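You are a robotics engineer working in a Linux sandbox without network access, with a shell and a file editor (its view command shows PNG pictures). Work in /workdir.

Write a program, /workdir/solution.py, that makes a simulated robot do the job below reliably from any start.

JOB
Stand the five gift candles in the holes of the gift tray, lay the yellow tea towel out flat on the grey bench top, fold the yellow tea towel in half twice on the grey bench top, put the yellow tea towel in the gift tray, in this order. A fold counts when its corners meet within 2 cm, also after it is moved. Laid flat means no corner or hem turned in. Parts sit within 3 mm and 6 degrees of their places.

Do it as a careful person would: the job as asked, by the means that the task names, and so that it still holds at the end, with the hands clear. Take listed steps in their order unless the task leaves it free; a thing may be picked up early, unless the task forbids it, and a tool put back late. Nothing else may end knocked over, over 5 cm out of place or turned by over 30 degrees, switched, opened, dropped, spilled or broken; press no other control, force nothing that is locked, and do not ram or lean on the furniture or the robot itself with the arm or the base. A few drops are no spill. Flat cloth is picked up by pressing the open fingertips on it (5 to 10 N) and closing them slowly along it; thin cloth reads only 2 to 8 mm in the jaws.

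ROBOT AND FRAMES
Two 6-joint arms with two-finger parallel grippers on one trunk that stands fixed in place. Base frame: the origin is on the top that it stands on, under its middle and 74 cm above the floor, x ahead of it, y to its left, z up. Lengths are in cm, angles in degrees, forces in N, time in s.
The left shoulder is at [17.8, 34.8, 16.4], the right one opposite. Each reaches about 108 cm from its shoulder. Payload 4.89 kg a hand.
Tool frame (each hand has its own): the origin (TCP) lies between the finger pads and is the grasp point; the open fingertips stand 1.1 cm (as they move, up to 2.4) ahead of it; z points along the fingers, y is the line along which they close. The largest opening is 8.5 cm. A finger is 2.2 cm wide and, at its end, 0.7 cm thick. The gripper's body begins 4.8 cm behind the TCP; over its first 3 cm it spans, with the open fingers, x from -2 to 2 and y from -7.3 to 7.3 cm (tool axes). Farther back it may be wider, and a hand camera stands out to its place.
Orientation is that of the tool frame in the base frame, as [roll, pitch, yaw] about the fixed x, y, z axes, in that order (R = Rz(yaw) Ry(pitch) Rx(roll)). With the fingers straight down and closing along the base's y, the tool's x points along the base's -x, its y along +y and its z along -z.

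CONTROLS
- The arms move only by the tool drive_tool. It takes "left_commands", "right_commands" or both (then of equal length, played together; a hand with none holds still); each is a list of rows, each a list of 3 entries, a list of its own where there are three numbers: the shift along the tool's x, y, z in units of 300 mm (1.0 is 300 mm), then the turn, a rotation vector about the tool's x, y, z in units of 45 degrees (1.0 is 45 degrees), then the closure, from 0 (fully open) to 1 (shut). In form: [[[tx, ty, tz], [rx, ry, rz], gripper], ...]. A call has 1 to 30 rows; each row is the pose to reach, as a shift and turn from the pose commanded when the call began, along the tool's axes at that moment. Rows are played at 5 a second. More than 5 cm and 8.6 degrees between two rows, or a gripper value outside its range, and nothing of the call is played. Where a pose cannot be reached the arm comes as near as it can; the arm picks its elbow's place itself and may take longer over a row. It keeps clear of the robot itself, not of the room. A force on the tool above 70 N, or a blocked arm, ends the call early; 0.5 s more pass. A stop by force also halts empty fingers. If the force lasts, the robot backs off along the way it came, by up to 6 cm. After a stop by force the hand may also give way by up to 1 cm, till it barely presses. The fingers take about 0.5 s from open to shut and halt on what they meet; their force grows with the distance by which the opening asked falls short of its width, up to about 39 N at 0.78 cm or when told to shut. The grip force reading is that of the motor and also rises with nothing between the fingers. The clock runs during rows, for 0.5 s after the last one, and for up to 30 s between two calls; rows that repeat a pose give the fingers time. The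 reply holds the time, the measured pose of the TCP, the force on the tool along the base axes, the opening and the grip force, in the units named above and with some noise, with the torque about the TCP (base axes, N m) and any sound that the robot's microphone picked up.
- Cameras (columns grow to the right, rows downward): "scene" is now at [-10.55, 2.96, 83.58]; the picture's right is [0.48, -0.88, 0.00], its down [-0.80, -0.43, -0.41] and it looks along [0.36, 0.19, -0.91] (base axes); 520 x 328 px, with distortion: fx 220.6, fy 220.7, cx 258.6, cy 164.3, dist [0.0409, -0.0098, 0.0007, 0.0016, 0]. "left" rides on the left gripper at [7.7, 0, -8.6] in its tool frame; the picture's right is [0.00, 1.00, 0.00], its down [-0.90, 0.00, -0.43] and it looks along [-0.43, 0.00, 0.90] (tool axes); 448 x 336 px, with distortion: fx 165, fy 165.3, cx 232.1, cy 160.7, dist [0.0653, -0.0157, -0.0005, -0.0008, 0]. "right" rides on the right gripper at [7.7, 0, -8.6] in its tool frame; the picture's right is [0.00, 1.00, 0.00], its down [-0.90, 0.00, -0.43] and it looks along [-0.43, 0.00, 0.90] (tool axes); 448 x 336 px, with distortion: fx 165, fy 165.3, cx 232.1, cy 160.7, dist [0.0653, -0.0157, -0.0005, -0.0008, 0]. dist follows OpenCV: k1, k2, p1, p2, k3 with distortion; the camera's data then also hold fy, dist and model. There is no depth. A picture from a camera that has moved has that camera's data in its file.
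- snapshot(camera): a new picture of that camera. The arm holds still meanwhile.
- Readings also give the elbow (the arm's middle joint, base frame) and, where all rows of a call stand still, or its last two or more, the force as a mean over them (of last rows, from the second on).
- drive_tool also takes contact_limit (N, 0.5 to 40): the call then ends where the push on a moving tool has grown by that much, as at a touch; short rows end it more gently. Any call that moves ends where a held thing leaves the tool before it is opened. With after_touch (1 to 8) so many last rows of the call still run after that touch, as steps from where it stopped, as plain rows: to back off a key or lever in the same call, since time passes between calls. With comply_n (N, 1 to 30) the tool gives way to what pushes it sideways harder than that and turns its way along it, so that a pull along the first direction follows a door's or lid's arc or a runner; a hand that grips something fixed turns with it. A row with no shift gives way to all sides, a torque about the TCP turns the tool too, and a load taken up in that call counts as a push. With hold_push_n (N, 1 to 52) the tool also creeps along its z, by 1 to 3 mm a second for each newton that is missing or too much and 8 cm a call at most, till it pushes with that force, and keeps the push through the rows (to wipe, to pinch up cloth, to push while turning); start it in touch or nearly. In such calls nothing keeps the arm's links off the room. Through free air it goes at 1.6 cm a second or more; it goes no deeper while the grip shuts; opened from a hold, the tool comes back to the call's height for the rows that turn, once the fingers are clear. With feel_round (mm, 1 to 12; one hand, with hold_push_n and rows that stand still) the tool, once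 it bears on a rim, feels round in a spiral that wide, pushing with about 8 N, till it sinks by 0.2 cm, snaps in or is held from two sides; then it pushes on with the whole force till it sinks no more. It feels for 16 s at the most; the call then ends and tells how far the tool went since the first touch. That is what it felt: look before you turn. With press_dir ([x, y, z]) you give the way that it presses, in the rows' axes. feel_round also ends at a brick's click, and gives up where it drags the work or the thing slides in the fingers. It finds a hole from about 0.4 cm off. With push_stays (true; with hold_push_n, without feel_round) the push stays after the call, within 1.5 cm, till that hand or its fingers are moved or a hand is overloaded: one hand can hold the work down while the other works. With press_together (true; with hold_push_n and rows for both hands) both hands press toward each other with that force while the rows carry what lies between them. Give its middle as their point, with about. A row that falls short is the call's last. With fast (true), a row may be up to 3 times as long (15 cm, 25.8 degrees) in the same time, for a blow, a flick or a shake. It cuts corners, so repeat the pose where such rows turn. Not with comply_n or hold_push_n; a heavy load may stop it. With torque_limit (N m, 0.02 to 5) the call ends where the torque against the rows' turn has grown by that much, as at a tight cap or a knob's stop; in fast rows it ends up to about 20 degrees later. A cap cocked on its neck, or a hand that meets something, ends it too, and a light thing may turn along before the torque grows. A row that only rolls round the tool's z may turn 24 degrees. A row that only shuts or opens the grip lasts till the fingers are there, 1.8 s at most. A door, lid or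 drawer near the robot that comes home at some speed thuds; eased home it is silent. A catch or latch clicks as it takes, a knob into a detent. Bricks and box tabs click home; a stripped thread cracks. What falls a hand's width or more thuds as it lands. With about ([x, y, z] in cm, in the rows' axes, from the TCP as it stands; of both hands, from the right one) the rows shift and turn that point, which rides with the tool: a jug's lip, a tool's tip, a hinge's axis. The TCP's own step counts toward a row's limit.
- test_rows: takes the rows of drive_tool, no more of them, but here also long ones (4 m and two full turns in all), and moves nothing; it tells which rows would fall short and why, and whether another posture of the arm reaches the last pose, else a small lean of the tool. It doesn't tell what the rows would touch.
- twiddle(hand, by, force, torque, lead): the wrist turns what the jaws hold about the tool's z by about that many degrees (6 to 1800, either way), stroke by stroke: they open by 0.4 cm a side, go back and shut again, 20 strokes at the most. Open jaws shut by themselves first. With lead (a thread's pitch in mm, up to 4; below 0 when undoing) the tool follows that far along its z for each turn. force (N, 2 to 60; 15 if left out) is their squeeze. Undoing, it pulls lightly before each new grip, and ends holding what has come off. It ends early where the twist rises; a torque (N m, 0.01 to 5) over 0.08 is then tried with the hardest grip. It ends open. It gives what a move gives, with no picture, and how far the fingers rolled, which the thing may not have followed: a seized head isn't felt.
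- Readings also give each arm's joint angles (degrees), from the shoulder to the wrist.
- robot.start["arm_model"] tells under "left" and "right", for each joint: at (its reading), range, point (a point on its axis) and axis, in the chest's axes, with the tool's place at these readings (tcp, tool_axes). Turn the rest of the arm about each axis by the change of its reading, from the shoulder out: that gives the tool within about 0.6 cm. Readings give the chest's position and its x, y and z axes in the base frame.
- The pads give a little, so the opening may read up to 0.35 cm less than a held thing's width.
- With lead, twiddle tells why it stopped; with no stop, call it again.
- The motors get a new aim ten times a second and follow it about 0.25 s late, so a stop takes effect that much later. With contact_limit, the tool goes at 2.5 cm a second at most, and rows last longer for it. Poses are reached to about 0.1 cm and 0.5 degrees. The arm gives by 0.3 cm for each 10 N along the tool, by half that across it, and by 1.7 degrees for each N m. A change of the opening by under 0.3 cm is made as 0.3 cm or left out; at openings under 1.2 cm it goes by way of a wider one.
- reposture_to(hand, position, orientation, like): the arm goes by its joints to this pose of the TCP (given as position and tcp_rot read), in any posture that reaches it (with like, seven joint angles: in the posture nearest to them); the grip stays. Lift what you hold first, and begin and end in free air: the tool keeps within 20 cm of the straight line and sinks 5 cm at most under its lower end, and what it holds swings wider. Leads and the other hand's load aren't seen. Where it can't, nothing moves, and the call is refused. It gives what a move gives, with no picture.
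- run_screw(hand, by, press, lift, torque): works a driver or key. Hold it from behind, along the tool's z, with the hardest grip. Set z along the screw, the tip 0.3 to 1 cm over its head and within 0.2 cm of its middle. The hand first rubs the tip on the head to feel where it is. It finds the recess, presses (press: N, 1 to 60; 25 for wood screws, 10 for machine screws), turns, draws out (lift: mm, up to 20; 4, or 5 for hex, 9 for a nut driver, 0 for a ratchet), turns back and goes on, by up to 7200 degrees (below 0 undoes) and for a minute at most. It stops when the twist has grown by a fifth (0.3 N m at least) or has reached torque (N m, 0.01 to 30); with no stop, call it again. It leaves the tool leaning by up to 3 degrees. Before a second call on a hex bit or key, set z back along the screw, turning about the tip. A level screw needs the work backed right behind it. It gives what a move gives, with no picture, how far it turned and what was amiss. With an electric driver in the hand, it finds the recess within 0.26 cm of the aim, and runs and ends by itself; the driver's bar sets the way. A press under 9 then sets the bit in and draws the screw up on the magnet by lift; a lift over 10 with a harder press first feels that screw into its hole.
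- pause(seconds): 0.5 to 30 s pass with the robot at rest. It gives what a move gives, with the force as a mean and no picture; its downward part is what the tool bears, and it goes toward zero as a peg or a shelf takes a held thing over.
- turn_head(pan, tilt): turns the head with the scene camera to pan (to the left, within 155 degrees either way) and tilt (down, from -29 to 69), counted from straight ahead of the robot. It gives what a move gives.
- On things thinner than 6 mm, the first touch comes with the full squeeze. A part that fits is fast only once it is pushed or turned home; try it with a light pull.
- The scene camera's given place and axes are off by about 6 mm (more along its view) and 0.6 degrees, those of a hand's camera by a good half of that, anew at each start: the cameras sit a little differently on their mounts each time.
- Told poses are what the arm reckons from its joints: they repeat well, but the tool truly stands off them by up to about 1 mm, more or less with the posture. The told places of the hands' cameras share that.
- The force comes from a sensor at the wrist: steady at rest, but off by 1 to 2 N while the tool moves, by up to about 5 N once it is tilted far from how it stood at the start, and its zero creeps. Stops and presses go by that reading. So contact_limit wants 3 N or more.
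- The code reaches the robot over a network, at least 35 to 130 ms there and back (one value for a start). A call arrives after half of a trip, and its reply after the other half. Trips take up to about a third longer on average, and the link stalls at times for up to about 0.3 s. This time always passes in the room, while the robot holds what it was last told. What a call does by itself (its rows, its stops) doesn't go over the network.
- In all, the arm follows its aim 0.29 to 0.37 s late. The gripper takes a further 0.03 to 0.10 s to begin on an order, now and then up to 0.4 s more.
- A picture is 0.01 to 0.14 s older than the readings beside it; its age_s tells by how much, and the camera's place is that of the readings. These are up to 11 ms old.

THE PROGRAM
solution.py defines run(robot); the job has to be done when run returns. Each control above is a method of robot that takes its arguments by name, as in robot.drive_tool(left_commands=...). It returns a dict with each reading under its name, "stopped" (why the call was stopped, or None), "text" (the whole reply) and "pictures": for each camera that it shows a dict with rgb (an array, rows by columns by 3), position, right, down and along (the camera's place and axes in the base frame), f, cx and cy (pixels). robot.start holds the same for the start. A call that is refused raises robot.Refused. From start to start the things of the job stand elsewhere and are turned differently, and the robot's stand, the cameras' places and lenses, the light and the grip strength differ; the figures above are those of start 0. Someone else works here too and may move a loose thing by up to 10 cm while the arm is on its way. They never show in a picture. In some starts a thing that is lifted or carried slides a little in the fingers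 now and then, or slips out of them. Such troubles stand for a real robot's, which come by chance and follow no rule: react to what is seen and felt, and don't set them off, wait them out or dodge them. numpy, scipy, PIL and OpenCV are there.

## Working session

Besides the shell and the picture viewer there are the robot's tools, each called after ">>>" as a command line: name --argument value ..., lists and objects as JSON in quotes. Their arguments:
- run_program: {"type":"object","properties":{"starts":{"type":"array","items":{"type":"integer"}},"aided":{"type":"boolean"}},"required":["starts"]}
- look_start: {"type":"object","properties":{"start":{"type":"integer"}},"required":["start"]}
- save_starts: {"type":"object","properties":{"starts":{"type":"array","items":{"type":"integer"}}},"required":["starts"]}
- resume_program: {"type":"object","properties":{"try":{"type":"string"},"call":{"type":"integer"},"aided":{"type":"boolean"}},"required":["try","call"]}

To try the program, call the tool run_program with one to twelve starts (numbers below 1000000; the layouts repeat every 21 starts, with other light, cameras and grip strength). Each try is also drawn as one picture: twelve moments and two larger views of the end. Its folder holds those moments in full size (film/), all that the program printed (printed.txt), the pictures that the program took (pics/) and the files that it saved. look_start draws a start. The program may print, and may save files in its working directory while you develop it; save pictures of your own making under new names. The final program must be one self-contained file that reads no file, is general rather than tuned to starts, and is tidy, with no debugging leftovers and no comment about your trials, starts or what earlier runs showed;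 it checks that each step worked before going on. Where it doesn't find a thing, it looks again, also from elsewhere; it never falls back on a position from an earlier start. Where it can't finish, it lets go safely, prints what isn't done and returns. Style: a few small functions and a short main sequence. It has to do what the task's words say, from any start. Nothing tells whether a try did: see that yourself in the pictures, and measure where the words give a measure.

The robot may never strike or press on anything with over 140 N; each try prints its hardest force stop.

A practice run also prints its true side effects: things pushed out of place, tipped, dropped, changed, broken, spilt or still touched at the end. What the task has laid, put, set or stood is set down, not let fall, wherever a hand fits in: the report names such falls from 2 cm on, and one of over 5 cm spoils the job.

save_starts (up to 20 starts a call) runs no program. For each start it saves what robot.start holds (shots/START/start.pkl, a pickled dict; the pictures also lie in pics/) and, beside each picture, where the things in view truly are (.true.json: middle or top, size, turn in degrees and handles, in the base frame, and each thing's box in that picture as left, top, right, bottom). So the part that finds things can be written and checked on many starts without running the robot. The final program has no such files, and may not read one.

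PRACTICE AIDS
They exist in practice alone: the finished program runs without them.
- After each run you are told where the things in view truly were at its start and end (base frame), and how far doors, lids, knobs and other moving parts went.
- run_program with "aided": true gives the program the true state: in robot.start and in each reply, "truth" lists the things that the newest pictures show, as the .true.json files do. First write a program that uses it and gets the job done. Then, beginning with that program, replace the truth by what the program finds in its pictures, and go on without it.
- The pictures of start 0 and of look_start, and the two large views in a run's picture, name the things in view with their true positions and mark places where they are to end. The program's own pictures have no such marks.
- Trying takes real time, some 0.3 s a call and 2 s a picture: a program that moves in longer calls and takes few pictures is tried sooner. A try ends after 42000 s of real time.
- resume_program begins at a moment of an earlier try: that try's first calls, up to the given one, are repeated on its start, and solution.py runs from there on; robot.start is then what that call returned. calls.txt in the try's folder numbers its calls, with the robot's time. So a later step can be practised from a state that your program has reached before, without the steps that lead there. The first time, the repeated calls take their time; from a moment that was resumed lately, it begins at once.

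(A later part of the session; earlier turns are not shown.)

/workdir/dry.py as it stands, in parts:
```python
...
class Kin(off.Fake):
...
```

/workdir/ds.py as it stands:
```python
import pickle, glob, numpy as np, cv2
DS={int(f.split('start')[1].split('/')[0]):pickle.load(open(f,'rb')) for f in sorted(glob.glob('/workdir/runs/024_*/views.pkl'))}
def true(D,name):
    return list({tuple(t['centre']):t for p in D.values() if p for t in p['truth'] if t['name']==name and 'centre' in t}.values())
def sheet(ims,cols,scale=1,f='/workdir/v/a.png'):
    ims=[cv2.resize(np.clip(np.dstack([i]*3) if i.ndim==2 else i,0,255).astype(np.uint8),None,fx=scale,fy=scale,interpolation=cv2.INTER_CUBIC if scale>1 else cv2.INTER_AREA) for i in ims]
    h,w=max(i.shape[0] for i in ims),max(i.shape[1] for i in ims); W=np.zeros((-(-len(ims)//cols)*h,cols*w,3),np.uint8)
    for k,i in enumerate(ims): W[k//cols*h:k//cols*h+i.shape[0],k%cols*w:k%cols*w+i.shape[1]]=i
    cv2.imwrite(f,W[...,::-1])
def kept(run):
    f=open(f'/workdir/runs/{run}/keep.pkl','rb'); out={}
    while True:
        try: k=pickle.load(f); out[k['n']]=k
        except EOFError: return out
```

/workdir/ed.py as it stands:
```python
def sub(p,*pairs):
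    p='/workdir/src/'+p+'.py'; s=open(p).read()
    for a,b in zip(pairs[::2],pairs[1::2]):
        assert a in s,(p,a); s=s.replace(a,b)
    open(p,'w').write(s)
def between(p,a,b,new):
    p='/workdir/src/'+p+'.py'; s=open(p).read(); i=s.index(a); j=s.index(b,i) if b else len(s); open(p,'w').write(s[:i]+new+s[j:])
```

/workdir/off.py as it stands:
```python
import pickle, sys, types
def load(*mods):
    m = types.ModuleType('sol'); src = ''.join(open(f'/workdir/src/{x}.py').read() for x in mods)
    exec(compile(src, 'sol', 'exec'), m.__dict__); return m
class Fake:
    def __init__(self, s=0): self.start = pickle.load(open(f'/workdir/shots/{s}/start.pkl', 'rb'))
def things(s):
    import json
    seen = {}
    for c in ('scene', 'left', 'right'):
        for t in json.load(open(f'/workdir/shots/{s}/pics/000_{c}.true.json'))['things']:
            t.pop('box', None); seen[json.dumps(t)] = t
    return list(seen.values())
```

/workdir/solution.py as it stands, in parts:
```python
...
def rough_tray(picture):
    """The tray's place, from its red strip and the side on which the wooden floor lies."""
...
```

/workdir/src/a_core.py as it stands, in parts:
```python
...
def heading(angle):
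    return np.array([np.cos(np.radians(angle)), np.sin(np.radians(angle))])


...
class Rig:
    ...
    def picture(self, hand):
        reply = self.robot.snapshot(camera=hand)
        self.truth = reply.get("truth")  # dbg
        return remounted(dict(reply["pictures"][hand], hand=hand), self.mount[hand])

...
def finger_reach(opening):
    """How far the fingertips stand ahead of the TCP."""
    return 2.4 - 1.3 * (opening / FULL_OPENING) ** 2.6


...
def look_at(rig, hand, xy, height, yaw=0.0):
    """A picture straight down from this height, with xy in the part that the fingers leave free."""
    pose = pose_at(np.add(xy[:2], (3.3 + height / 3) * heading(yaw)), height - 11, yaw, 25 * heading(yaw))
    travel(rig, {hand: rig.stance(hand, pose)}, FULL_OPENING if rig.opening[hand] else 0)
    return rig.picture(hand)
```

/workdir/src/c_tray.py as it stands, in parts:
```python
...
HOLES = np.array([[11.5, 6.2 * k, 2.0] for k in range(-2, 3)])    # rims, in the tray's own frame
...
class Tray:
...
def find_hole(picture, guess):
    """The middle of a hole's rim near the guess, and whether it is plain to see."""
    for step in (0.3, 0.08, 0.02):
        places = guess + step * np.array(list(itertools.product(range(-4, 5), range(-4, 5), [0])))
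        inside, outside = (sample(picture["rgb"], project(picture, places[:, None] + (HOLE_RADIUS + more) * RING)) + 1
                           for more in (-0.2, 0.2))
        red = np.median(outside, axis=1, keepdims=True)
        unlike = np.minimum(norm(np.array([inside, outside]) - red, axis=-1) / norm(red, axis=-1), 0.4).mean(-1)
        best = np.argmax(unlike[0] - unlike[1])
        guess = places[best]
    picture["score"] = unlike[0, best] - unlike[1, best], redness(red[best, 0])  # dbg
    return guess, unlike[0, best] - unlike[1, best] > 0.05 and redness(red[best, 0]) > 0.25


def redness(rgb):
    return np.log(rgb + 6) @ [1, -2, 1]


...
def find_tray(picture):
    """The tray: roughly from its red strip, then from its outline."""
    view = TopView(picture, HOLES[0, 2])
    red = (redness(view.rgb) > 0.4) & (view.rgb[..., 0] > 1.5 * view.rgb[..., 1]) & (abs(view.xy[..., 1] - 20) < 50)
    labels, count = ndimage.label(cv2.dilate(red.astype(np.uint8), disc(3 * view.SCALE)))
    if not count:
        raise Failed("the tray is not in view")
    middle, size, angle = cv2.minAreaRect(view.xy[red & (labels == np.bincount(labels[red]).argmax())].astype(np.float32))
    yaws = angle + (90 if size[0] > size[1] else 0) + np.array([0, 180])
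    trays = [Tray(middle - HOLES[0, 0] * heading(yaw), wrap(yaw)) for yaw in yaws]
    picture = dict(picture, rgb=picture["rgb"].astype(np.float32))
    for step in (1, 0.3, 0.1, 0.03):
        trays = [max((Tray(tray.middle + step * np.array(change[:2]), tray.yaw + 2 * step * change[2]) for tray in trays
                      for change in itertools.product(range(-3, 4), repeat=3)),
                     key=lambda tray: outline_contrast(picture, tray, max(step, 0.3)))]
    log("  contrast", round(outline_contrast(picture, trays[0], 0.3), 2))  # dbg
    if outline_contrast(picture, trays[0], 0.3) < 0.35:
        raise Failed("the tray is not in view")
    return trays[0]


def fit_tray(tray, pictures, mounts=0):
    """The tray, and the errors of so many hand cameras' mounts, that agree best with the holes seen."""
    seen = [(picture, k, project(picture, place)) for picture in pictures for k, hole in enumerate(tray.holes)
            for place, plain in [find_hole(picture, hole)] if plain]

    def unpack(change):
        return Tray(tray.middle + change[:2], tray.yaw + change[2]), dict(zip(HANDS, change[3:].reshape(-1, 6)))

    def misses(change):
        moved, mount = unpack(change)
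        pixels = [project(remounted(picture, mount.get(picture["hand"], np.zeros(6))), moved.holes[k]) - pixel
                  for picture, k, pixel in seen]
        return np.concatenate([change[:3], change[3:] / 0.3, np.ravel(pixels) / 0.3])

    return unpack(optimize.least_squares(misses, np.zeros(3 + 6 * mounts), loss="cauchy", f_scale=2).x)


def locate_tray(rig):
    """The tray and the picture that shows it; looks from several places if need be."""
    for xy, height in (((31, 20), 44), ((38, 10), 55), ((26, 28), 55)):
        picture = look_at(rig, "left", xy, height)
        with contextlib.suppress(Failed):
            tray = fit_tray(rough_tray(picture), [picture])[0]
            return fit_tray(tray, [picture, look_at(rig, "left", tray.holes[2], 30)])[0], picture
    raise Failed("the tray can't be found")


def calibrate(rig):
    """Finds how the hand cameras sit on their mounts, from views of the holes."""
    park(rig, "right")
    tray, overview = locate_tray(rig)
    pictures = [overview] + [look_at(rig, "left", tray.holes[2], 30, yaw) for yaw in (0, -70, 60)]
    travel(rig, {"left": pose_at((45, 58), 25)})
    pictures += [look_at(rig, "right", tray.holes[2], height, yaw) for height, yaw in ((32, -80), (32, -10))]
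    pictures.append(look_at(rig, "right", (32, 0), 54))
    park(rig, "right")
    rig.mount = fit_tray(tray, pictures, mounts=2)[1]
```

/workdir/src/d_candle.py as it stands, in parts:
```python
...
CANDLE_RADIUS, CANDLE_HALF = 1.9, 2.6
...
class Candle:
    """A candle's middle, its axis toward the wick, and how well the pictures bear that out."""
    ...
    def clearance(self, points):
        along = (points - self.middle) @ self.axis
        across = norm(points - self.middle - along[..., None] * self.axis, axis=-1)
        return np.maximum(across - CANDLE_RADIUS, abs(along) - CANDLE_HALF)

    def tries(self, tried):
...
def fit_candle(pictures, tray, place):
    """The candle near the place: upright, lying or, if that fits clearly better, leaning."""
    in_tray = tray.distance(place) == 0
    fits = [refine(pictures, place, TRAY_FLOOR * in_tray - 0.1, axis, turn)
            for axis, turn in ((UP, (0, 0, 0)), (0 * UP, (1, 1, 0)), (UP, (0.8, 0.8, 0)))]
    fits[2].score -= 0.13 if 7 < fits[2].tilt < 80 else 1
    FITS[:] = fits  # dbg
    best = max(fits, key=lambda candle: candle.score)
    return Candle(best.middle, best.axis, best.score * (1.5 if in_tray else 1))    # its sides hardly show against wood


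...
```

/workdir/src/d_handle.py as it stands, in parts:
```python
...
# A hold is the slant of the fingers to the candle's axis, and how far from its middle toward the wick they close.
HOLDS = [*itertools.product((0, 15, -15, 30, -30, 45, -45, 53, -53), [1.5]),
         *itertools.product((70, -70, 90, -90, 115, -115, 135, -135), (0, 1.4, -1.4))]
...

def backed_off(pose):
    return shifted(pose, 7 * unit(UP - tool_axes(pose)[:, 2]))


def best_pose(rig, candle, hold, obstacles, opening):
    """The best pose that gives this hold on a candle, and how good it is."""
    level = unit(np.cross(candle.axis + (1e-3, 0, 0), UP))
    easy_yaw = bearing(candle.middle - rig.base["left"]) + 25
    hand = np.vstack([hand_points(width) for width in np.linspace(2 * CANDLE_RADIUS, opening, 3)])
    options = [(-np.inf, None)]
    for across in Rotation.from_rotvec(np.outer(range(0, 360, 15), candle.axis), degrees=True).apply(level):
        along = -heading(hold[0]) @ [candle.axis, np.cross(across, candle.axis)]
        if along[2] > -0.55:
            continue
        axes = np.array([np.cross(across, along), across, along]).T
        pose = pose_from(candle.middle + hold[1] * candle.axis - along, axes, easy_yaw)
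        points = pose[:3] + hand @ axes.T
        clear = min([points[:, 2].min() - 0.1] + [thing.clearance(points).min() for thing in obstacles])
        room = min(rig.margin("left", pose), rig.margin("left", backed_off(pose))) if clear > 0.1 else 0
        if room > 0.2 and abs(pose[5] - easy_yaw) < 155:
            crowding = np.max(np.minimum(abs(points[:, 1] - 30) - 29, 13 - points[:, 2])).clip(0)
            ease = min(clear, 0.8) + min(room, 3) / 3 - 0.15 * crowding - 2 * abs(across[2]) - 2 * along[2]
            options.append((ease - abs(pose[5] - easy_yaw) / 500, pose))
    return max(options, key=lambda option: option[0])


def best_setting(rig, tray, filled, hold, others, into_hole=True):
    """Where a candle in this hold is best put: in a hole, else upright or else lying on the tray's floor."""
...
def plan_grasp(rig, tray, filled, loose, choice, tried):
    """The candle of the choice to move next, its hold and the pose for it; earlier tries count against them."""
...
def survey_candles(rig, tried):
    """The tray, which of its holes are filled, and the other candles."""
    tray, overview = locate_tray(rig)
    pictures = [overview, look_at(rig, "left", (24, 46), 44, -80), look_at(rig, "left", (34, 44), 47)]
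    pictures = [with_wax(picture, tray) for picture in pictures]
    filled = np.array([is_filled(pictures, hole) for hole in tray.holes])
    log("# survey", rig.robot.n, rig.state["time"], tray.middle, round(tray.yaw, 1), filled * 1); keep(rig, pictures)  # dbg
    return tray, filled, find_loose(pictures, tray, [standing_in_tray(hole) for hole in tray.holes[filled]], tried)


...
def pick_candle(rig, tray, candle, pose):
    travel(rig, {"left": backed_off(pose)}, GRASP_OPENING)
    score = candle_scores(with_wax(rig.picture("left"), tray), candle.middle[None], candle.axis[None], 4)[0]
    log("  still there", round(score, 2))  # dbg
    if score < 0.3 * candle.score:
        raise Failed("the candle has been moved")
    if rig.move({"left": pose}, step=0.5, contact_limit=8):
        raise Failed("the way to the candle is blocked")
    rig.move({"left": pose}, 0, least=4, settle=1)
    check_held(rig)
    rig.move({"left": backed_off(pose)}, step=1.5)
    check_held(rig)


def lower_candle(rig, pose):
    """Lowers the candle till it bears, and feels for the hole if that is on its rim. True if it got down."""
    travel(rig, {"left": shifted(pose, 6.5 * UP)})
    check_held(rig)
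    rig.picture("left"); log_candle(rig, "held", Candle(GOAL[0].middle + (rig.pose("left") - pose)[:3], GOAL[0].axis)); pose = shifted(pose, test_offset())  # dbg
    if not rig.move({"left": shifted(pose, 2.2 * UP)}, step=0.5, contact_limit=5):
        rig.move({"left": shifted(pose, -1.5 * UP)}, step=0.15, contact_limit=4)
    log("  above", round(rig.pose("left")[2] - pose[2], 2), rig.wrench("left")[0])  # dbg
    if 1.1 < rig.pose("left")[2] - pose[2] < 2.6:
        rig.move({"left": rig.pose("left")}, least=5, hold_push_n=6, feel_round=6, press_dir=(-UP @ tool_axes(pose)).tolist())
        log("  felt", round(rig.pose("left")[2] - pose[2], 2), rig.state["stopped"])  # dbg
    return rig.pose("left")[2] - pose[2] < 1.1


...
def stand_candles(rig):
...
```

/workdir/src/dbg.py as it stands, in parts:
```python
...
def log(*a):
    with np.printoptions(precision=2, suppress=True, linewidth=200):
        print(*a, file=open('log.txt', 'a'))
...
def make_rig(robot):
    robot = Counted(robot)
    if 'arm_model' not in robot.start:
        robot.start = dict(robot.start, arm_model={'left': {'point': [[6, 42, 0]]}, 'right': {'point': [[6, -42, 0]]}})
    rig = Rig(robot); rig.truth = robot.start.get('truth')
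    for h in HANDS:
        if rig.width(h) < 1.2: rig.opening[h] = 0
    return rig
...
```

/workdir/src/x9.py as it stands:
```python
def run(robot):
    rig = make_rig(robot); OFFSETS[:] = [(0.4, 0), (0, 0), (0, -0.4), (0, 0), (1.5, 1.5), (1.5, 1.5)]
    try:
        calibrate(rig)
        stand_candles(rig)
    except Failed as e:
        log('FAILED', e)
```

```bash
cd /workdir && python3 - <<'E'
from ed import *
sub('c_tray','max(step, 0.3)','max(step, 0.45)','trays[0], 0.3), 2))','trays[0], 1), 2))','trays[0], 0.3) < 0.35','trays[0], 1) < 0.0')
E
python3 /tmp/s8.py
```

```text
028_start22 6 [ 0.11 -0.03  0.34] [0.02 0.03 0.07] 0.72 0.77 0.2
029_start24 7 [0.12 0.05 0.27] [0.03 0.02 0.37] 0.65 0.68 0.3
029_start27 10 [ 0.05  0.12 -0.  ] [0.03 0.04 0.07] 0.48 0.55 0.2
029_start30 7 [ 0.11 -0.17  0.01] [0.05 0.07 0.15] 0.54 0.72 0.2
029_start31 18 [-0.14  0.03 -0.59] [0.11 0.05 0.14] 0.39 0.7 0.3
026_start26 1 [ 0.06 -0.07  0.3 ] [0. 0. 0.] 0.62 0.62 0.3
026_start34 1 [ 0.09 -0.04 -0.27] [0. 0. 0.] 0.68 0.68 0.3
[17.47, 56.25, 1.9]
53 [-21.7  -9.7  -6.4  -4.2  -1.4   1.1   1.9 -21.7  -9.7  -6.4  -5.8  -2.1   1.1   1.9]
70 [-28.1 -24.9 -20.8  -4.5  -0.5   2.6   3.3 -28.1 -24.9 -20.8  -4.5  -0.6   2.6   3.3]
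90 [-29.5 -26.  -21.5  -3.    0.6   4.2   6.5 -29.5 -26.  -21.5  -3.    0.6   4.2   6.5]
105 [-22.8 -20.6  -6.6  -2.8   1.2   4.9   6.5 -22.8 -20.6  -6.6  -2.8   1.2   4.9   6.5]
115 [-12.9  -9.2  -5.3  -1.4   2.2   5.7   6.5 -12.9  -9.2  -5.3  -1.4   2.2   5.7   6.5]
125 [-8.4 -5.8 -2.7  0.6  3.7  6.5  6.5 -8.4 -5.8 -2.7  0.6  3.7  6.5  6.5]
135 [-3.8 -1.8  0.5  3.   5.5  6.5  6.5 -3.8 -1.8  0.5  3.   5.5  6.5  6.5]
145 [0.9 2.2 3.8 5.6 6.2 6.5 6.5 0.1 2.2 3.8 5.6 6.2 6.5 6.5]
[17.35, 30.1, 1.9]
53 [ -6.2 -10.1 -11.7 -23.3 -26.6 -29.5 -31.5  -6.2 -10.1 -11.7 -23.3 -26.6 -29.5 -31.5]
70 [ -5.8 -12.8 -22.2 -23.5 -28.1 -32.1 -31.9  -5.8 -12.8 -22.2 -23.5 -28.1 -32.1 -31.9]
90 [ -3.6  -9.4 -14.9 -17.1 -21.5 -23.  -23.   -3.6  -9.4 -14.9 -17.1 -21.5 -23.  -23. ]
105 [ 2.  -2.  -5.2 -7.  -8.5 -7.1 -6.7  2.  -2.  -5.2 -7.  -8.5 -5.3 -6.7]
115 [ 4.6  2.5  0.1 -2.  -3.7 -4.7 -4.8  4.5  2.2 -0.3 -1.1 -0.7 -0.8 -2.7]
125 [ 4.6  4.   2.   0.3 -1.  -1.7 -1.9  4.2  2.  -0.3 -1.3  1.3  1.8  0.6]
135 [ 4.6  4.6  4.   2.7  1.8  1.2  1.1  4.1  1.9 -0.3 -1.5  0.9  3.1  2.3]
145 [ 4.6  4.6  4.6  4.6  4.4  4.   3.8  4.   1.9 -0.3 -1.6  0.6  2.7  3.8]
[17.3, 51.8, 1.9]
53 [-7.  -5.  -2.3 -1.5  1.2  3.1  3.1 -7.  -8.3 -7.8 -5.6 -2.7  0.3  3.1]
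70 [-22.5 -21.2  -6.5  -2.5   0.6   2.9   3.1 -22.5 -21.2  -6.5  -8.2  -4.3  -0.4   2.9]
90 [-31.4 -29.1 -24.8 -20.1  -2.    1.2   3.1 -31.4 -29.1 -24.8 -20.1  -2.7   0.8   3.1]
105 [-31.3 -28.7 -24.6 -20.2  -4.1  -0.4   3.1 -31.3 -28.7 -24.6 -20.2  -4.1  -0.4   3.1]
115 [-27.3 -25.3 -22.3  -7.9  -4.9  -1.1   2.6 -27.3 -25.3 -22.3  -7.9  -4.9  -1.1   2.6]
125 [-23.4 -21.9 -11.   -8.7  -4.9  -1.2   2.4 -23.4 -21.9 -11.   -8.7  -4.9  -1.2   2.4]
135 [-10.5 -13.7 -10.9  -7.5  -4.1  -0.7   2.2 -10.5 -13.7 -10.9  -7.5  -4.1  -0.7   2.2]
145 [-10.8  -9.7  -7.6  -5.1  -2.4   0.3   1.9 -10.8  -9.7  -7.6  -5.1  -2.4   0.3   1.9]
```

```bash
cd /workdir && python3 - <<'E'
from ed import *
sub('c_tray','trays[0], 1) < 0.0','trays[0], 1) < 0.25','''            tray = fit_tray(rough_tray(picture), [picture])[0]
            return fit_tray(tray, [picture, look_at(rig, "left", tray.holes[2], 30)])[0], picture
''','''            return find_tray(picture), picture
''','def fit_tray(tray, pictures, mounts=0):','def fit_holes(tray, pictures, free, mounts=0):','agree best with the holes seen','agree best with the free holes seen',
'''for picture in pictures for k, hole in enumerate(tray.holes)
            for place, plain in [find_hole(picture, hole)] if plain]''','''for picture in pictures for k in free
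            for place, plain in [find_hole(picture, tray.holes[k])] if plain]''','fit_tray(tray, pictures, mounts=2)','fit_holes(tray, pictures, range(len(HOLES)), mounts=2)',
'''    picture["score"] = unlike[0, best] - unlike[1, best], redness(red[best, 0])  # dbg
''','')
sub('d_candle','TRAY_FLOOR * in_tray - 0.1','TRAY_FLOOR * in_tray','''        return np.maximum(across - CANDLE_RADIUS, abs(along) - CANDLE_HALF)
''','''        to_wick = np.maximum(across - 1.1, abs(along - CANDLE_HALF) - 1.2)
        return np.minimum(np.maximum(across - CANDLE_RADIUS, abs(along) - CANDLE_HALF), to_wick)
''')
between('d_handle','HOLDS = [','def backed_off','''HOLDS = [*itertools.product((0, 15, -15), [1.1]), *itertools.product((30, -30, 45, -45, 53, -53), [1.5]),
         *itertools.product((70, -70, 90, -90, 115, -115, 135, -135), (0, 1.4, -1.4))]


def hand_points(opening):
    """Points on the gripper and its camera, in the tool's frame, as it closes from this opening on a candle."""
    fingers = [(x, side * (width / 2 + out), finger_reach(width) - back)
               for width in np.linspace(2 * CANDLE_RADIUS, opening, 3) for side in (-1, 1) for x in (-1.1, 0, 1.1)
               for out, back in ((0, 0), (0.8, 0), (1, 1.8), (1.7, 3.6), (3.1, 5.1))]
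    sections = [(0, 2, 2, -4.8), (0, 2.2, 7, -7), (0, 3.8, 3, -8.3), (0, 3.8, 3, -10), (0, 4.5, 4, -14),
                (7.7, 1.5, 1, -8.4), (8.3, 2, 4, -9.8)]
    return np.array(fingers + [(x + side * thick, y, z) for x, thick, wide, z in sections
                               for side in (-1, 1) for y in np.linspace(-wide, wide, wide + 2)])


''')
sub('d_handle','''    hand = np.vstack([hand_points(width) for width in np.linspace(2 * CANDLE_RADIUS, opening, 3)])
''','''    hand = hand_points(opening)
''','candle.axis - along, axes','candle.axis - 1.5 * along, axes','points[:, 2].min() - 0.1]','points[:, 2].min()]','range(0, 360, 15), candle.axis','range(0, 360, 12), candle.axis',
'''    log("# survey"''','''    if not filled.all():
        tray = fit_holes(tray, [overview, look_at(rig, "left", tray.holes[~filled].mean(0), 30)], np.flatnonzero(~filled))[0]
    log("# survey"''','score < 0.3 * candle.score','score < 0.2 * candle.score',', rig.state["stopped"])  # dbg',')  # dbg')
open('src/x9.py','w').write('''def run(robot):
    rig = make_rig(robot)
    try:
        calibrate(rig)
        stand_candles(rig)
    except Failed as e:
        log('FAILED', e)
''')
E
cat > /tmp/pl.py <<'E'
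import sys,os,time; sys.path.insert(0,'/workdir'); os.chdir('/tmp')
from dry import *
m=off.load('a_core','dbg','b_vision','c_tray','d_candle','d_handle'); m.log=lambda *a:None
np.set_printoptions(precision=0,suppress=True,linewidth=200)
rig=m.make_rig(Kin())
for s in map(int,sys.argv[1:]):
    T=off.things(s); t=[x for x in T if x['name']=='gift tray' and 'centre' in x][0]; tray=m.Tray(t['centre'],t['yaw']); cs=[]
    for c in T:
        if c['name']=='gift candle':
            p=np.array(c['centre']); b=180 if c['tilt']<30 else 90 if p[1]>45 else -90
            if abs(p[1]-56.4)<.1: b=155
            if abs(p[1]-30.1)<.1: b=177
            if abs(p[0]-17.3)+abs(p[1]-51.8)<.2: b=117
            cs.append(m.Candle(p,np.r_[np.sin(np.radians(c['tilt']))*m.heading(b),np.cos(np.radians(c['tilt']))],0.8))
    filled=np.zeros(5,bool); out=[]; t0=time.time()
    while cs and len(out)<12:
        c,sl,p=m.plan_grasp(rig,tray,filled,cs,cs,[])
        if sl is None: out.append(f'FAIL {[(c.middle,round(c.tilt)) for c in cs]}'); break
        cs.remove(c); e2,q,g=m.best_setting(rig,tray,filled,sl,cs); d=np.linalg.norm((tray.holes-g.middle)[:,:2],axis=1)<1; filled|=d
        if not d.any(): g.score=.7; cs.append(g)
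        out.append(f"{c.tilt:.0f}/{sl[0]}({e2:.1f})"+('' if d.any() else 'S'))
    print(s,f'{(time.time()-t0)/len(out):.1f}s',*out)
E
(python3 /tmp/pl.py 2 3 5 6 7 8 9 1 > /tmp/o1 &  python3 /tmp/pl.py 10 12 13 14 15 17 19 4 > /tmp/o2; wait); cat /tmp/o1 /tmp/o2
```

```text
2 2.2s 0/0(3.7) 0/0(3.6) 0/15(3.5) 0/-30(3.5) 90/-53(2.1)
3 1.8s 0/0(3.7) 90/53(2.9) 90/-53(2.8) 90/-53(2.5) 90/135(-3.3)S 90/-45(2.6)
5 2.0s 0/15(3.7) 0/15(3.7) 0/30(3.4) 90/-53(2.4) 90/-45(2.5)
6 1.9s 90/53(2.9) 90/53(2.9) 90/53(2.9) 90/-53(2.5)
7 2.2s 0/15(3.7) 0/0(3.5) 0/30(3.5) 0/15(3.3) 19/-45(2.5)
8 2.0s 0/0(3.8) 0/0(3.8) 20/-45(3.1) 90/-53(2.4) 90/-90(-2.2)S 90/-53(2.4)
9 2.0s 0/0(3.8) 46/15(3.7) 90/-53(2.9) 90/-53(2.5) 90/53(2.5)
1 2.3s 0/0(3.7) 0/0(3.7) 0/0(3.6) 0/15(3.4) 0/-15(3.5)
10 2.1s 0/0(3.8) 0/15(3.7) 54/-30(3.5) 90/-53(2.9) 90/53(2.5)
12 2.0s 0/0(3.7) 0/15(3.6) 0/0(3.5) 90/53(2.9)
13 2.0s 0/0(3.7) 0/15(3.6) 0/30(3.5) 90/-53(2.6) 90/53(2.6)
14 2.1s 0/0(3.7) 0/0(3.6) 0/15(3.5) 0/30(3.4) 90/-53(2.3)
15 2.2s 0/0(3.7) 0/0(3.6) 0/0(3.5) 0/-30(3.3) 90/-53(2.7)
17 2.0s 0/0(3.6) 0/15(3.5) 0/15(3.3) 0/30(3.3) 90/-53(2.2)
19 2.2s 0/0(3.8) 0/0(3.8) 0/0(3.7) 0/-15(3.5) 0/30(3.2)
4 2.3s 0/0(3.6) 0/15(3.6) 0/0(3.4) 0/30(3.5) 0/30(3.1)
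```

```bash
cd /workdir && ls && ls src && wc -l src/* && cat mk.sh && cat src/a_core.py src/dbg.py src/b_vision.py
```

```text
__pycache__
dry.py
ds.py
ed.py
inter.py
lc.sh
lg.py
lq.sh
mk.sh
mont.py
off.py
pics
runs
shots
solution.py
src
start0
sv.py
t1.py
t_seg.py
tab.py
v
zp.py
a_core.py
b_vision.py
c_tray.py
cam.py
d_candle.py
d_handle.py
dbg.py
e1.py
e2.py
e3.py
e4.py
e5.py
e_towel.py
kin.py
kin0.py
lib0.py
old_towel.py
old_towel2.py
tray_stub.py
x1.py
x10.py
x2.py
x3.py
x4.py
x5.py
x6.py
x7.py
x8.py
x9.py
   214 src/a_core.py
    67 src/b_vision.py
   121 src/c_tray.py
    18 src/cam.py
   135 src/d_candle.py
   183 src/d_handle.py
    66 src/dbg.py
    14 src/e1.py
    24 src/e2.py
    23 src/e3.py
    45 src/e4.py
    27 src/e5.py
   307 src/e_towel.py
    28 src/kin.py
    24 src/kin0.py
    59 src/lib0.py
   193 src/old_towel.py
   248 src/old_towel2.py
    10 src/tray_stub.py
    19 src/x1.py
    12 src/x10.py
    25 src/x2.py
    14 src/x3.py
    22 src/x4.py
    25 src/x5.py
    35 src/x6.py
     6 src/x7.py
    23 src/x8.py
     7 src/x9.py
  1994 total
#!/bin/bash
cd /workdir/src; cat $(for m in "$@"; do echo $m.py; done) > ../solution.py; python3 -m py_compile ../solution.py
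"""Stands five candles in the gift tray, then spreads and folds the tea towel and lays it in the tray.

Lengths are in cm, angles in degrees. A hand's pose is [x, y, z, lean_x, lean_y, yaw]: the fingers
point down and are turned by yaw, then the wrist is tipped toward (lean_x, lean_y).
"""
import contextlib
import itertools

import cv2
import numpy as np
from numpy.linalg import norm
from scipy import ndimage, optimize
from scipy.spatial.transform import Rotation

HANDS = ("left", "right")
SIDE = {"left": 1, "right": -1}
UP = np.array([0.0, 0.0, 1.0])
BENCH_FRONT, BACK_WALL, LEFT_WALL = 55.0, -23.6, 83.0
CAMERA_ON_TOOL = np.array([7.7, 0.0, -8.6])
FULL_OPENING = 8.5


class Failed(Exception):
    """A step did not work."""


# ---------------------------------------------------------------- geometry

def heading(angle):
    return np.array([np.cos(np.radians(angle)), np.sin(np.radians(angle))])


def bearing(vector):
    return np.degrees(np.arctan2(vector[1], vector[0]))


def wrap(angle, period=360.0):
    return (angle + period / 2) % period - period / 2


def unit(vector):
    return vector / np.maximum(norm(vector, axis=-1, keepdims=True), 1e-9)


def pose_at(xy, z, yaw=0.0, lean=(0.0, 0.0)):
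    return np.array([xy[0], xy[1], z, lean[0], lean[1], yaw], float)


def shifted(pose, shift):
    return pose + np.r_[shift, np.zeros(6 - len(shift))]


def at_height(pose, z):
    return shifted(pose, UP * (z - pose[2]))


def tool_axes(pose):
    lean = Rotation.from_rotvec([-pose[4], pose[3], 0], degrees=True)
    return (lean * Rotation.from_euler("z", pose[5], degrees=True)).as_matrix() * [-1, 1, -1]


def pose_from(position, axes, near_yaw=0.0):
    back = -axes[:, 2]
    pose = pose_at(position, position[2], 0, unit(back[:2]) * bearing([back[2], norm(back[:2])]))
    turned = tool_axes(pose).T @ axes[:, 0]
    pose[5] = near_yaw + wrap(-bearing(turned) - near_yaw)
    return pose


def segment_distance(points, a, b):
    along = np.clip((points - a) @ (b - a) / ((b - a) @ (b - a)), 0, 1)
    return norm(points - a - along[..., None] * (b - a), axis=-1)


# ---------------------------------------------------------------- the robot

def rows_from(start, poses, openings):
    axes = tool_axes(start)
    return [[(axes.T @ (pose - start)[:3] / 30).tolist(),
             (Rotation.from_matrix(axes.T @ tool_axes(pose)).as_rotvec(degrees=True) / 45).tolist(),
             float(np.clip(1 - opening / FULL_OPENING, 0, 1))] for pose, opening in zip(poses, openings)]


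class Rig:
    """The robot, driven by poses in the base frame."""

    def __init__(self, robot):
        self.robot, self.state = robot, robot.start
        self.yaw = dict.fromkeys(HANDS, 0.0)
        self.opening = {hand: min(self.width(hand), FULL_OPENING) for hand in HANDS}
        self.mount = {camera: np.zeros(6) for camera in HANDS}
        self.base = {hand: np.add(robot.start["arm_model"][hand]["point"][0], robot.start["chest position"])
                     for hand in HANDS}

    def pose(self, hand):
        axes = Rotation.from_euler("xyz", self.state[hand + "_tcp_rot"], degrees=True).as_matrix()
        return pose_from(self.state[hand + "_position"], axes, self.yaw[hand])

    def width(self, hand):
        return self.state[hand + "_width"]

    def wrench(self, hand):
        """The force on the tool in N and the torque about its TCP in N cm."""
        return np.array([self.state[hand + "_wrist_force"], self.state[hand + "_torque"]]) * [[1], [100]]

    def pause(self, seconds):
        self.state = self.robot.pause(seconds=seconds)

    def picture(self, hand):
        reply = self.robot.snapshot(camera=hand)
        self.truth = reply.get("truth")  # dbg
        return remounted(dict(reply["pictures"][hand], hand=hand), self.mount[hand])

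    def margin(self, hand, pose):
        """How far the arm is from its limits, from itself, the head's post and the walls."""
        mirror = np.array([1, -1 if hand == "left" else 1, 1])
        base, tcp = self.base[hand] * mirror, pose[:3] * mirror
        x, y, z = tool_axes(pose).T * mirror
        wrist = tcp - 24.2 * z
        radius = norm((wrist - base)[:2])
        if radius < 15:
            return radius - 35
        out = np.r_[heading(bearing(wrist - base) - np.degrees(np.arcsin(13.4 / radius))), 0]
        side = np.array([-out[1], out[0], 0])
        link = unit(np.cross(z, side))
        forearm_end = wrist - 10 * link - 12.7 * side
        ahead, above = (forearm_end - base) @ out, (forearm_end - base)[2]
        reach = np.hypot(ahead, above)
        if not 13 < reach < 80:
            return min(reach - 13, 80 - reach) - 1
        shoulder = np.arctan2(ahead, above) - np.arccos((42.5 ** 2 + reach ** 2 - 39.2 ** 2) / (85 * reach))
        elbow = base + 42.5 * (np.sin(shoulder) * out + np.cos(shoulder) * UP)
        roll = bearing([-link @ x, np.cross(-link, x) @ z])
        parts = np.array([wrist - 11 * link, wrist, tcp - 12 * z, tcp - 5 * z + 3 * y, tcp - 5 * z - 3 * y,
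                          tcp + z, tcp + 7.7 * x - 9.6 * z])
        radii = np.array([5.5, 5.0, 4.5, 3.0, 3.0, 3.0 if self.opening[hand] else 3.0 + self.width(hand), 3.0])
        bodies = [(base * [1, 1, 0], base, 8.8), (base, base + 14 * side, 7.5),
                  (base + 13.8 * side, elbow + 13.8 * side, 6.5), (0 * UP, 85 * UP, 4.6)]
        gaps = [np.min(segment_distance(parts, a, b) - radii) - size for a, b, size in bodies]
        walls = [min(elbow[0], (elbow + 19.5 * side)[0]) - 7.5 - BACK_WALL,
                 LEFT_WALL - 7 - max((np.array([forearm_end, wrist, parts[-1]]) * mirror)[:, 1])]
        limits = [80 - reach, reach - 13, (170 - abs(roll)) / 5, (0.96 - abs(z @ side)) * 50]
        return min(gaps + walls + limits)

    def stance(self, hand, pose, ways=range(0, 360, 20)):
        """The pose, tipped as little as gives the arm room, toward one of the bearings in `ways`."""
        for lean in (0, 10, 20, 30, 40, 50):
            options = [shifted(pose, np.r_[0, 0, 0, lean * heading(way)]) for way in (ways if lean else [0])]
            best = max(options, key=lambda option: self.margin(hand, option))
            if self.margin(hand, best) > 0.5:
                return best
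        raise Failed(f"the {hand} hand can't reach {pose[:3].round()}")

    def route(self, hands, a, b, depth=3):
        """Poses of the hands that lead from a to b, tipped on the way where an arm would lack room."""
        between = np.linspace(a, b, 17)
        room = np.array([[self.margin(hand, pose) for hand, pose in zip(hands, poses)] for poses in between])
        lack = (np.minimum(room[[0, -1]].min(0) - 0.5, 0) - room).max(1)
        if depth == 0 or lack.max() <= 0:
            return [b]
        via = np.array([self.stance(hand, pose) for hand, pose in zip(hands, between[lack.argmax()])])
        return self.route(hands, a, via, depth - 1) + self.route(hands, via, b, depth - 1)

    def move(self, paths, opening=None, step=4.0, least=1, settle=0, **options):
        """Drives hands through their poses together, `step` cm a row. True if the way was cut short."""
        hands = list(paths)
        points = [np.array([self.pose(hand) for hand in hands])]
        opened_by = 0
        for goal in np.stack([np.atleast_2d(path) for path in paths.values()], 1):
            for corner in self.route(hands, points[-1], goal):
                way = corner - points[-1]
                turn = norm(way[:, 3:5], axis=1) + abs(way[:, 5])
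                count = max(least, norm(way[:, :3], axis=1).max() / step, turn.max() / 8.3)
                points.extend(np.linspace(points[-1], corner, int(np.ceil(count)) + 1)[1:])
            opened_by = opened_by or len(points) - 1
        points = np.array(points + points[-1:] * settle)
        check_path(self, paths, points)  # dbg
        openings = [np.interp(range(len(points)), [0, opened_by], [now, now if opening is None else opening])
                    for now in map(self.opening.get, hands)]
        for first in range(1, len(points), 30):
            commands, part = {}, slice(first, first + 30)
            for k, hand in enumerate(hands):
                commands[hand + "_commands"] = rows_from(points[first - 1, k], points[part, k], openings[k][part])
                self.yaw[hand], self.opening[hand] = points[part, k, 5].mean(), openings[k][part][-1]
            self.state = self.robot.drive_tool(**commands, **options)
            log_move(self, paths)  # dbg
            if self.state["stopped"] or "out of reach" in self.state["text"]:
                return True
        return False

    def grip(self, hands, opening):
        self.move({hand: self.pose(hand) for hand in hands}, opening)


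def finger_reach(opening):
    """How far the fingertips stand ahead of the TCP."""
    return 2.4 - 1.3 * (opening / FULL_OPENING) ** 2.6


def travel(rig, goals, opening=None):
    """Takes hands to their goals by a way that is clear of the things on the bench."""
    rig.move({hand: [rig.stance(hand, at_height(pose, max(pose[2], 13))) for pose in (rig.pose(hand), goal)] + [goal]
              for hand, goal in goals.items()}, opening, settle=1)


def park(rig, *hands):
    travel(rig, {hand: pose_at((46, 26 if hand == "left" else -52), 22) for hand in hands})


def look_at(rig, hand, xy, height, yaw=0.0):
    """A picture straight down from this height, with xy in the part that the fingers leave free."""
    pose = pose_at(np.add(xy[:2], (3.3 + height / 3) * heading(yaw)), height - 11, yaw, 25 * heading(yaw))
    travel(rig, {hand: rig.stance(hand, pose)}, FULL_OPENING if rig.opening[hand] else 0)
    return rig.picture(hand)
import pickle, time
T0 = time.time()
def log(*a):
    with np.printoptions(precision=2, suppress=True, linewidth=200):
        print(*a, file=open('log.txt', 'a'))
def check_path(rig, paths, points):
    for k, hand in enumerate(paths):
        m = [rig.margin(hand, p) for p in points[1::2, k]]
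        if min(m) < 0: log('   !! margin', hand, round(min(m), 1), points[1::2, k][int(np.argmin(m))])
def log_move(rig, paths):
    s = rig.state
    for h in paths:
        log(f"   . {rig.robot.n} t={s['time']} {h}", rig.pose(h), 'F', s[h + '_wrist_force'], 'w', s[h + '_width'], s[h + '_grip_force'])
    for line in s['text'].split('\n'):
        if not line.startswith(('time', 'left_', 'right_', 'chest', 'head', 'left joints', 'right joints', 'stops so', 'hardest', 'the hardest')) and 'hardest' not in line:
            log('   !' if 'as much as was asked' in line else '   !!', line[:50] if 'as much as was asked' in line else line)
def truth(rig, name):
    return [t for t in (getattr(rig, 'truth', None) or []) if t['name'] == name and 'centre' in t]
def log_towel(rig, tag):
    t = truth(rig, 'yellow tea towel')
    log('#', tag, 'call', rig.robot.n, 't', rig.state['time'], 'real', round(time.time() - T0), *([t[0]['own_corners'], t[0]['lies_open'], t[0]['top_z']] if t else []))
NDUMP = [0]
def dump(name, rgb):
    cv2.imwrite(f'd{NDUMP[0]:03d}_{name}.png', np.ascontiguousarray(np.clip(rgb, 0, 255).astype(np.uint8)[:, :, ::-1])); NDUMP[0] += 1
def show_towel(rig, towel, tag, *marks):
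    log_towel(rig, tag)
    v = towel.view; im = v.rgb.copy()
    cv2.polylines(im, [np.round(v.cells(towel.outline)).astype(np.int32)], True, (0, 0, 255), 1)
    for p in marks:
        cv2.drawMarker(im, tuple(np.round(v.cells(np.array(p))).astype(int).tolist()), (255, 0, 0), 0, 7)
    for t in truth(rig, 'yellow tea towel'):
        for c in t['own_corners']:
            cv2.circle(im, tuple(np.round(v.cells(np.array(c))).astype(int).tolist()), 3, (0, 255, 0), 1)
    log('  area', round(towel.area), *marks)
    dump(tag, im[360:40:-1, 440:90:-1])
class Counted:
    def __init__(self, robot): self.r, self.n, self.start, self.Refused = robot, 0, robot.start, robot.Refused
    def __getattr__(self, name):
        def call(**k):
            self.n += 1
            return getattr(self.r, name)(**k)
        return call
def make_rig(robot):
    robot = Counted(robot)
    if 'arm_model' not in robot.start:
        robot.start = dict(robot.start, arm_model={'left': {'point': [[6, 42, 0]]}, 'right': {'point': [[6, -42, 0]]}})
    rig = Rig(robot); rig.truth = robot.start.get('truth')
    for h in HANDS:
        if rig.width(h) < 1.2: rig.opening[h] = 0
    return rig
def log_candle(rig, tag, *cs):
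    T = truth(rig, 'gift candle'); out = []
    for c in cs:
        if T:
            t = min(T, key=lambda t: norm(t['centre'] - c.middle)); out += [(c.middle - t['centre']) @ tool_axes(rig.pose('left')), f"{c.tilt:.0f}:{t['tilt']} s{c.score:.2f}"]
        else: out += [c.middle, f"{c.tilt:.0f} s{c.score:.2f}"]
    if out: log(' ', tag, rig.robot.n, *out)
def keep(rig, pictures, **k):
    ps = [{a: b for a, b in p.items() if a != 'layers'} for p in (pictures if isinstance(pictures, list) else [pictures])]
    pickle.dump(dict(pictures=ps, truth=rig.truth, pose=rig.pose('left'), n=rig.robot.n, **k), open('keep.pkl', 'ab'))
FITS, WICK, GOAL = [], [], []
OFFSETS = []
def test_offset():
    o = OFFSETS.pop(0) if OFFSETS else (0, 0)
    if any(o): log('  OFFSET', o)
    return o


# ---------------------------------------------------------------- cameras

def remounted(picture, mount):
    """The picture with its camera shifted and turned by `mount`, in the camera's own axes."""
    axes = np.array([picture["right"], picture["down"], picture["along"]]).T
    right, down, along = (axes @ Rotation.from_rotvec(mount[3:], degrees=True).as_matrix()).T
    return dict(picture, position=picture["position"] + axes @ mount[:3], right=right, down=down, along=along)


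def project(picture, points):
    """Pixels (column, row) of points in the base frame."""
    offset = points - picture["position"]
    depth = np.maximum(offset @ picture["along"], 1e-3)
    x, y = offset @ picture["right"] / depth, offset @ picture["down"] / depth
    k1, k2, p1, p2 = picture["dist"][:4]
    r2 = np.minimum(x * x + y * y, 4)
    gain = 1 + k1 * r2 + k2 * r2 * r2 + 2 * (p1 * y.clip(-2, 2) + p2 * x.clip(-2, 2))
    return np.stack([picture["f"] * (x * gain + p2 * r2) + picture["cx"],
                     picture["fy"] * (y * gain + p1 * r2) + picture["cy"]], -1)


def on_level(picture, points, z):
    """Where the camera's lines of sight through the points meet the height z."""
    rays = points - picture["position"]
    return picture["position"] + rays * ((z - picture["position"][2]) / rays[..., 2:])


def sample(image, pixels):
    pixels = pixels.astype(np.float32)
    return cv2.remap(np.asarray(image, np.float32), pixels[..., 0], pixels[..., 1], cv2.INTER_LINEAR)


def filled_hull(shape, pixels):
    return cv2.fillConvexPoly(np.zeros(shape, np.uint8), cv2.convexHull(pixels.round().astype(np.int32)), 1) > 0


def disc(radius):
    return cv2.getStructuringElement(cv2.MORPH_ELLIPSE, (2 * int(radius) + 1,) * 2)


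class TopView:
    """A picture redrawn as a map of the bench at height z; rows run along x, columns along y."""
    ORIGIN, SIZE, SCALE = np.array([-10.0, -70.0]), (80, 150), 5

    def __init__(self, picture, z=0.0):
        self.picture, self.z = picture, z
        self.xy = np.moveaxis(np.indices(np.multiply(self.SIZE, self.SCALE)), 0, -1) / self.SCALE + self.ORIGIN
        self.pixels = project(picture, np.insert(self.xy, 2, z, axis=-1))
        self.rgb = sample(picture["rgb"], self.pixels)

    def cells(self, xy):
        return ((xy[..., :2] - self.ORIGIN) * self.SCALE)[..., ::-1]

    def covered_by(self, points):
        """The part of the map that a convex body with these corners hides."""
        return filled_hull(self.rgb.shape[:2], self.cells(on_level(self.picture, points, self.z)))

    def bench_colour(self):
        high, low = self.rgb.max(-1), self.rgb.min(-1)
        grey = (low > 0.62 * high) & (high > 60) & (high < 235) & (self.xy[..., 0] < BENCH_FRONT - 1)
        return np.median(self.rgb[grey], axis=0) if grey.any() else np.full(3, 128.0)

    def balanced(self):
        """Colours scaled so that the bench is a neutral grey of about 1."""
        return (cv2.GaussianBlur(self.rgb, (0, 0), 0.8) + 1) / self.bench_colour()
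```

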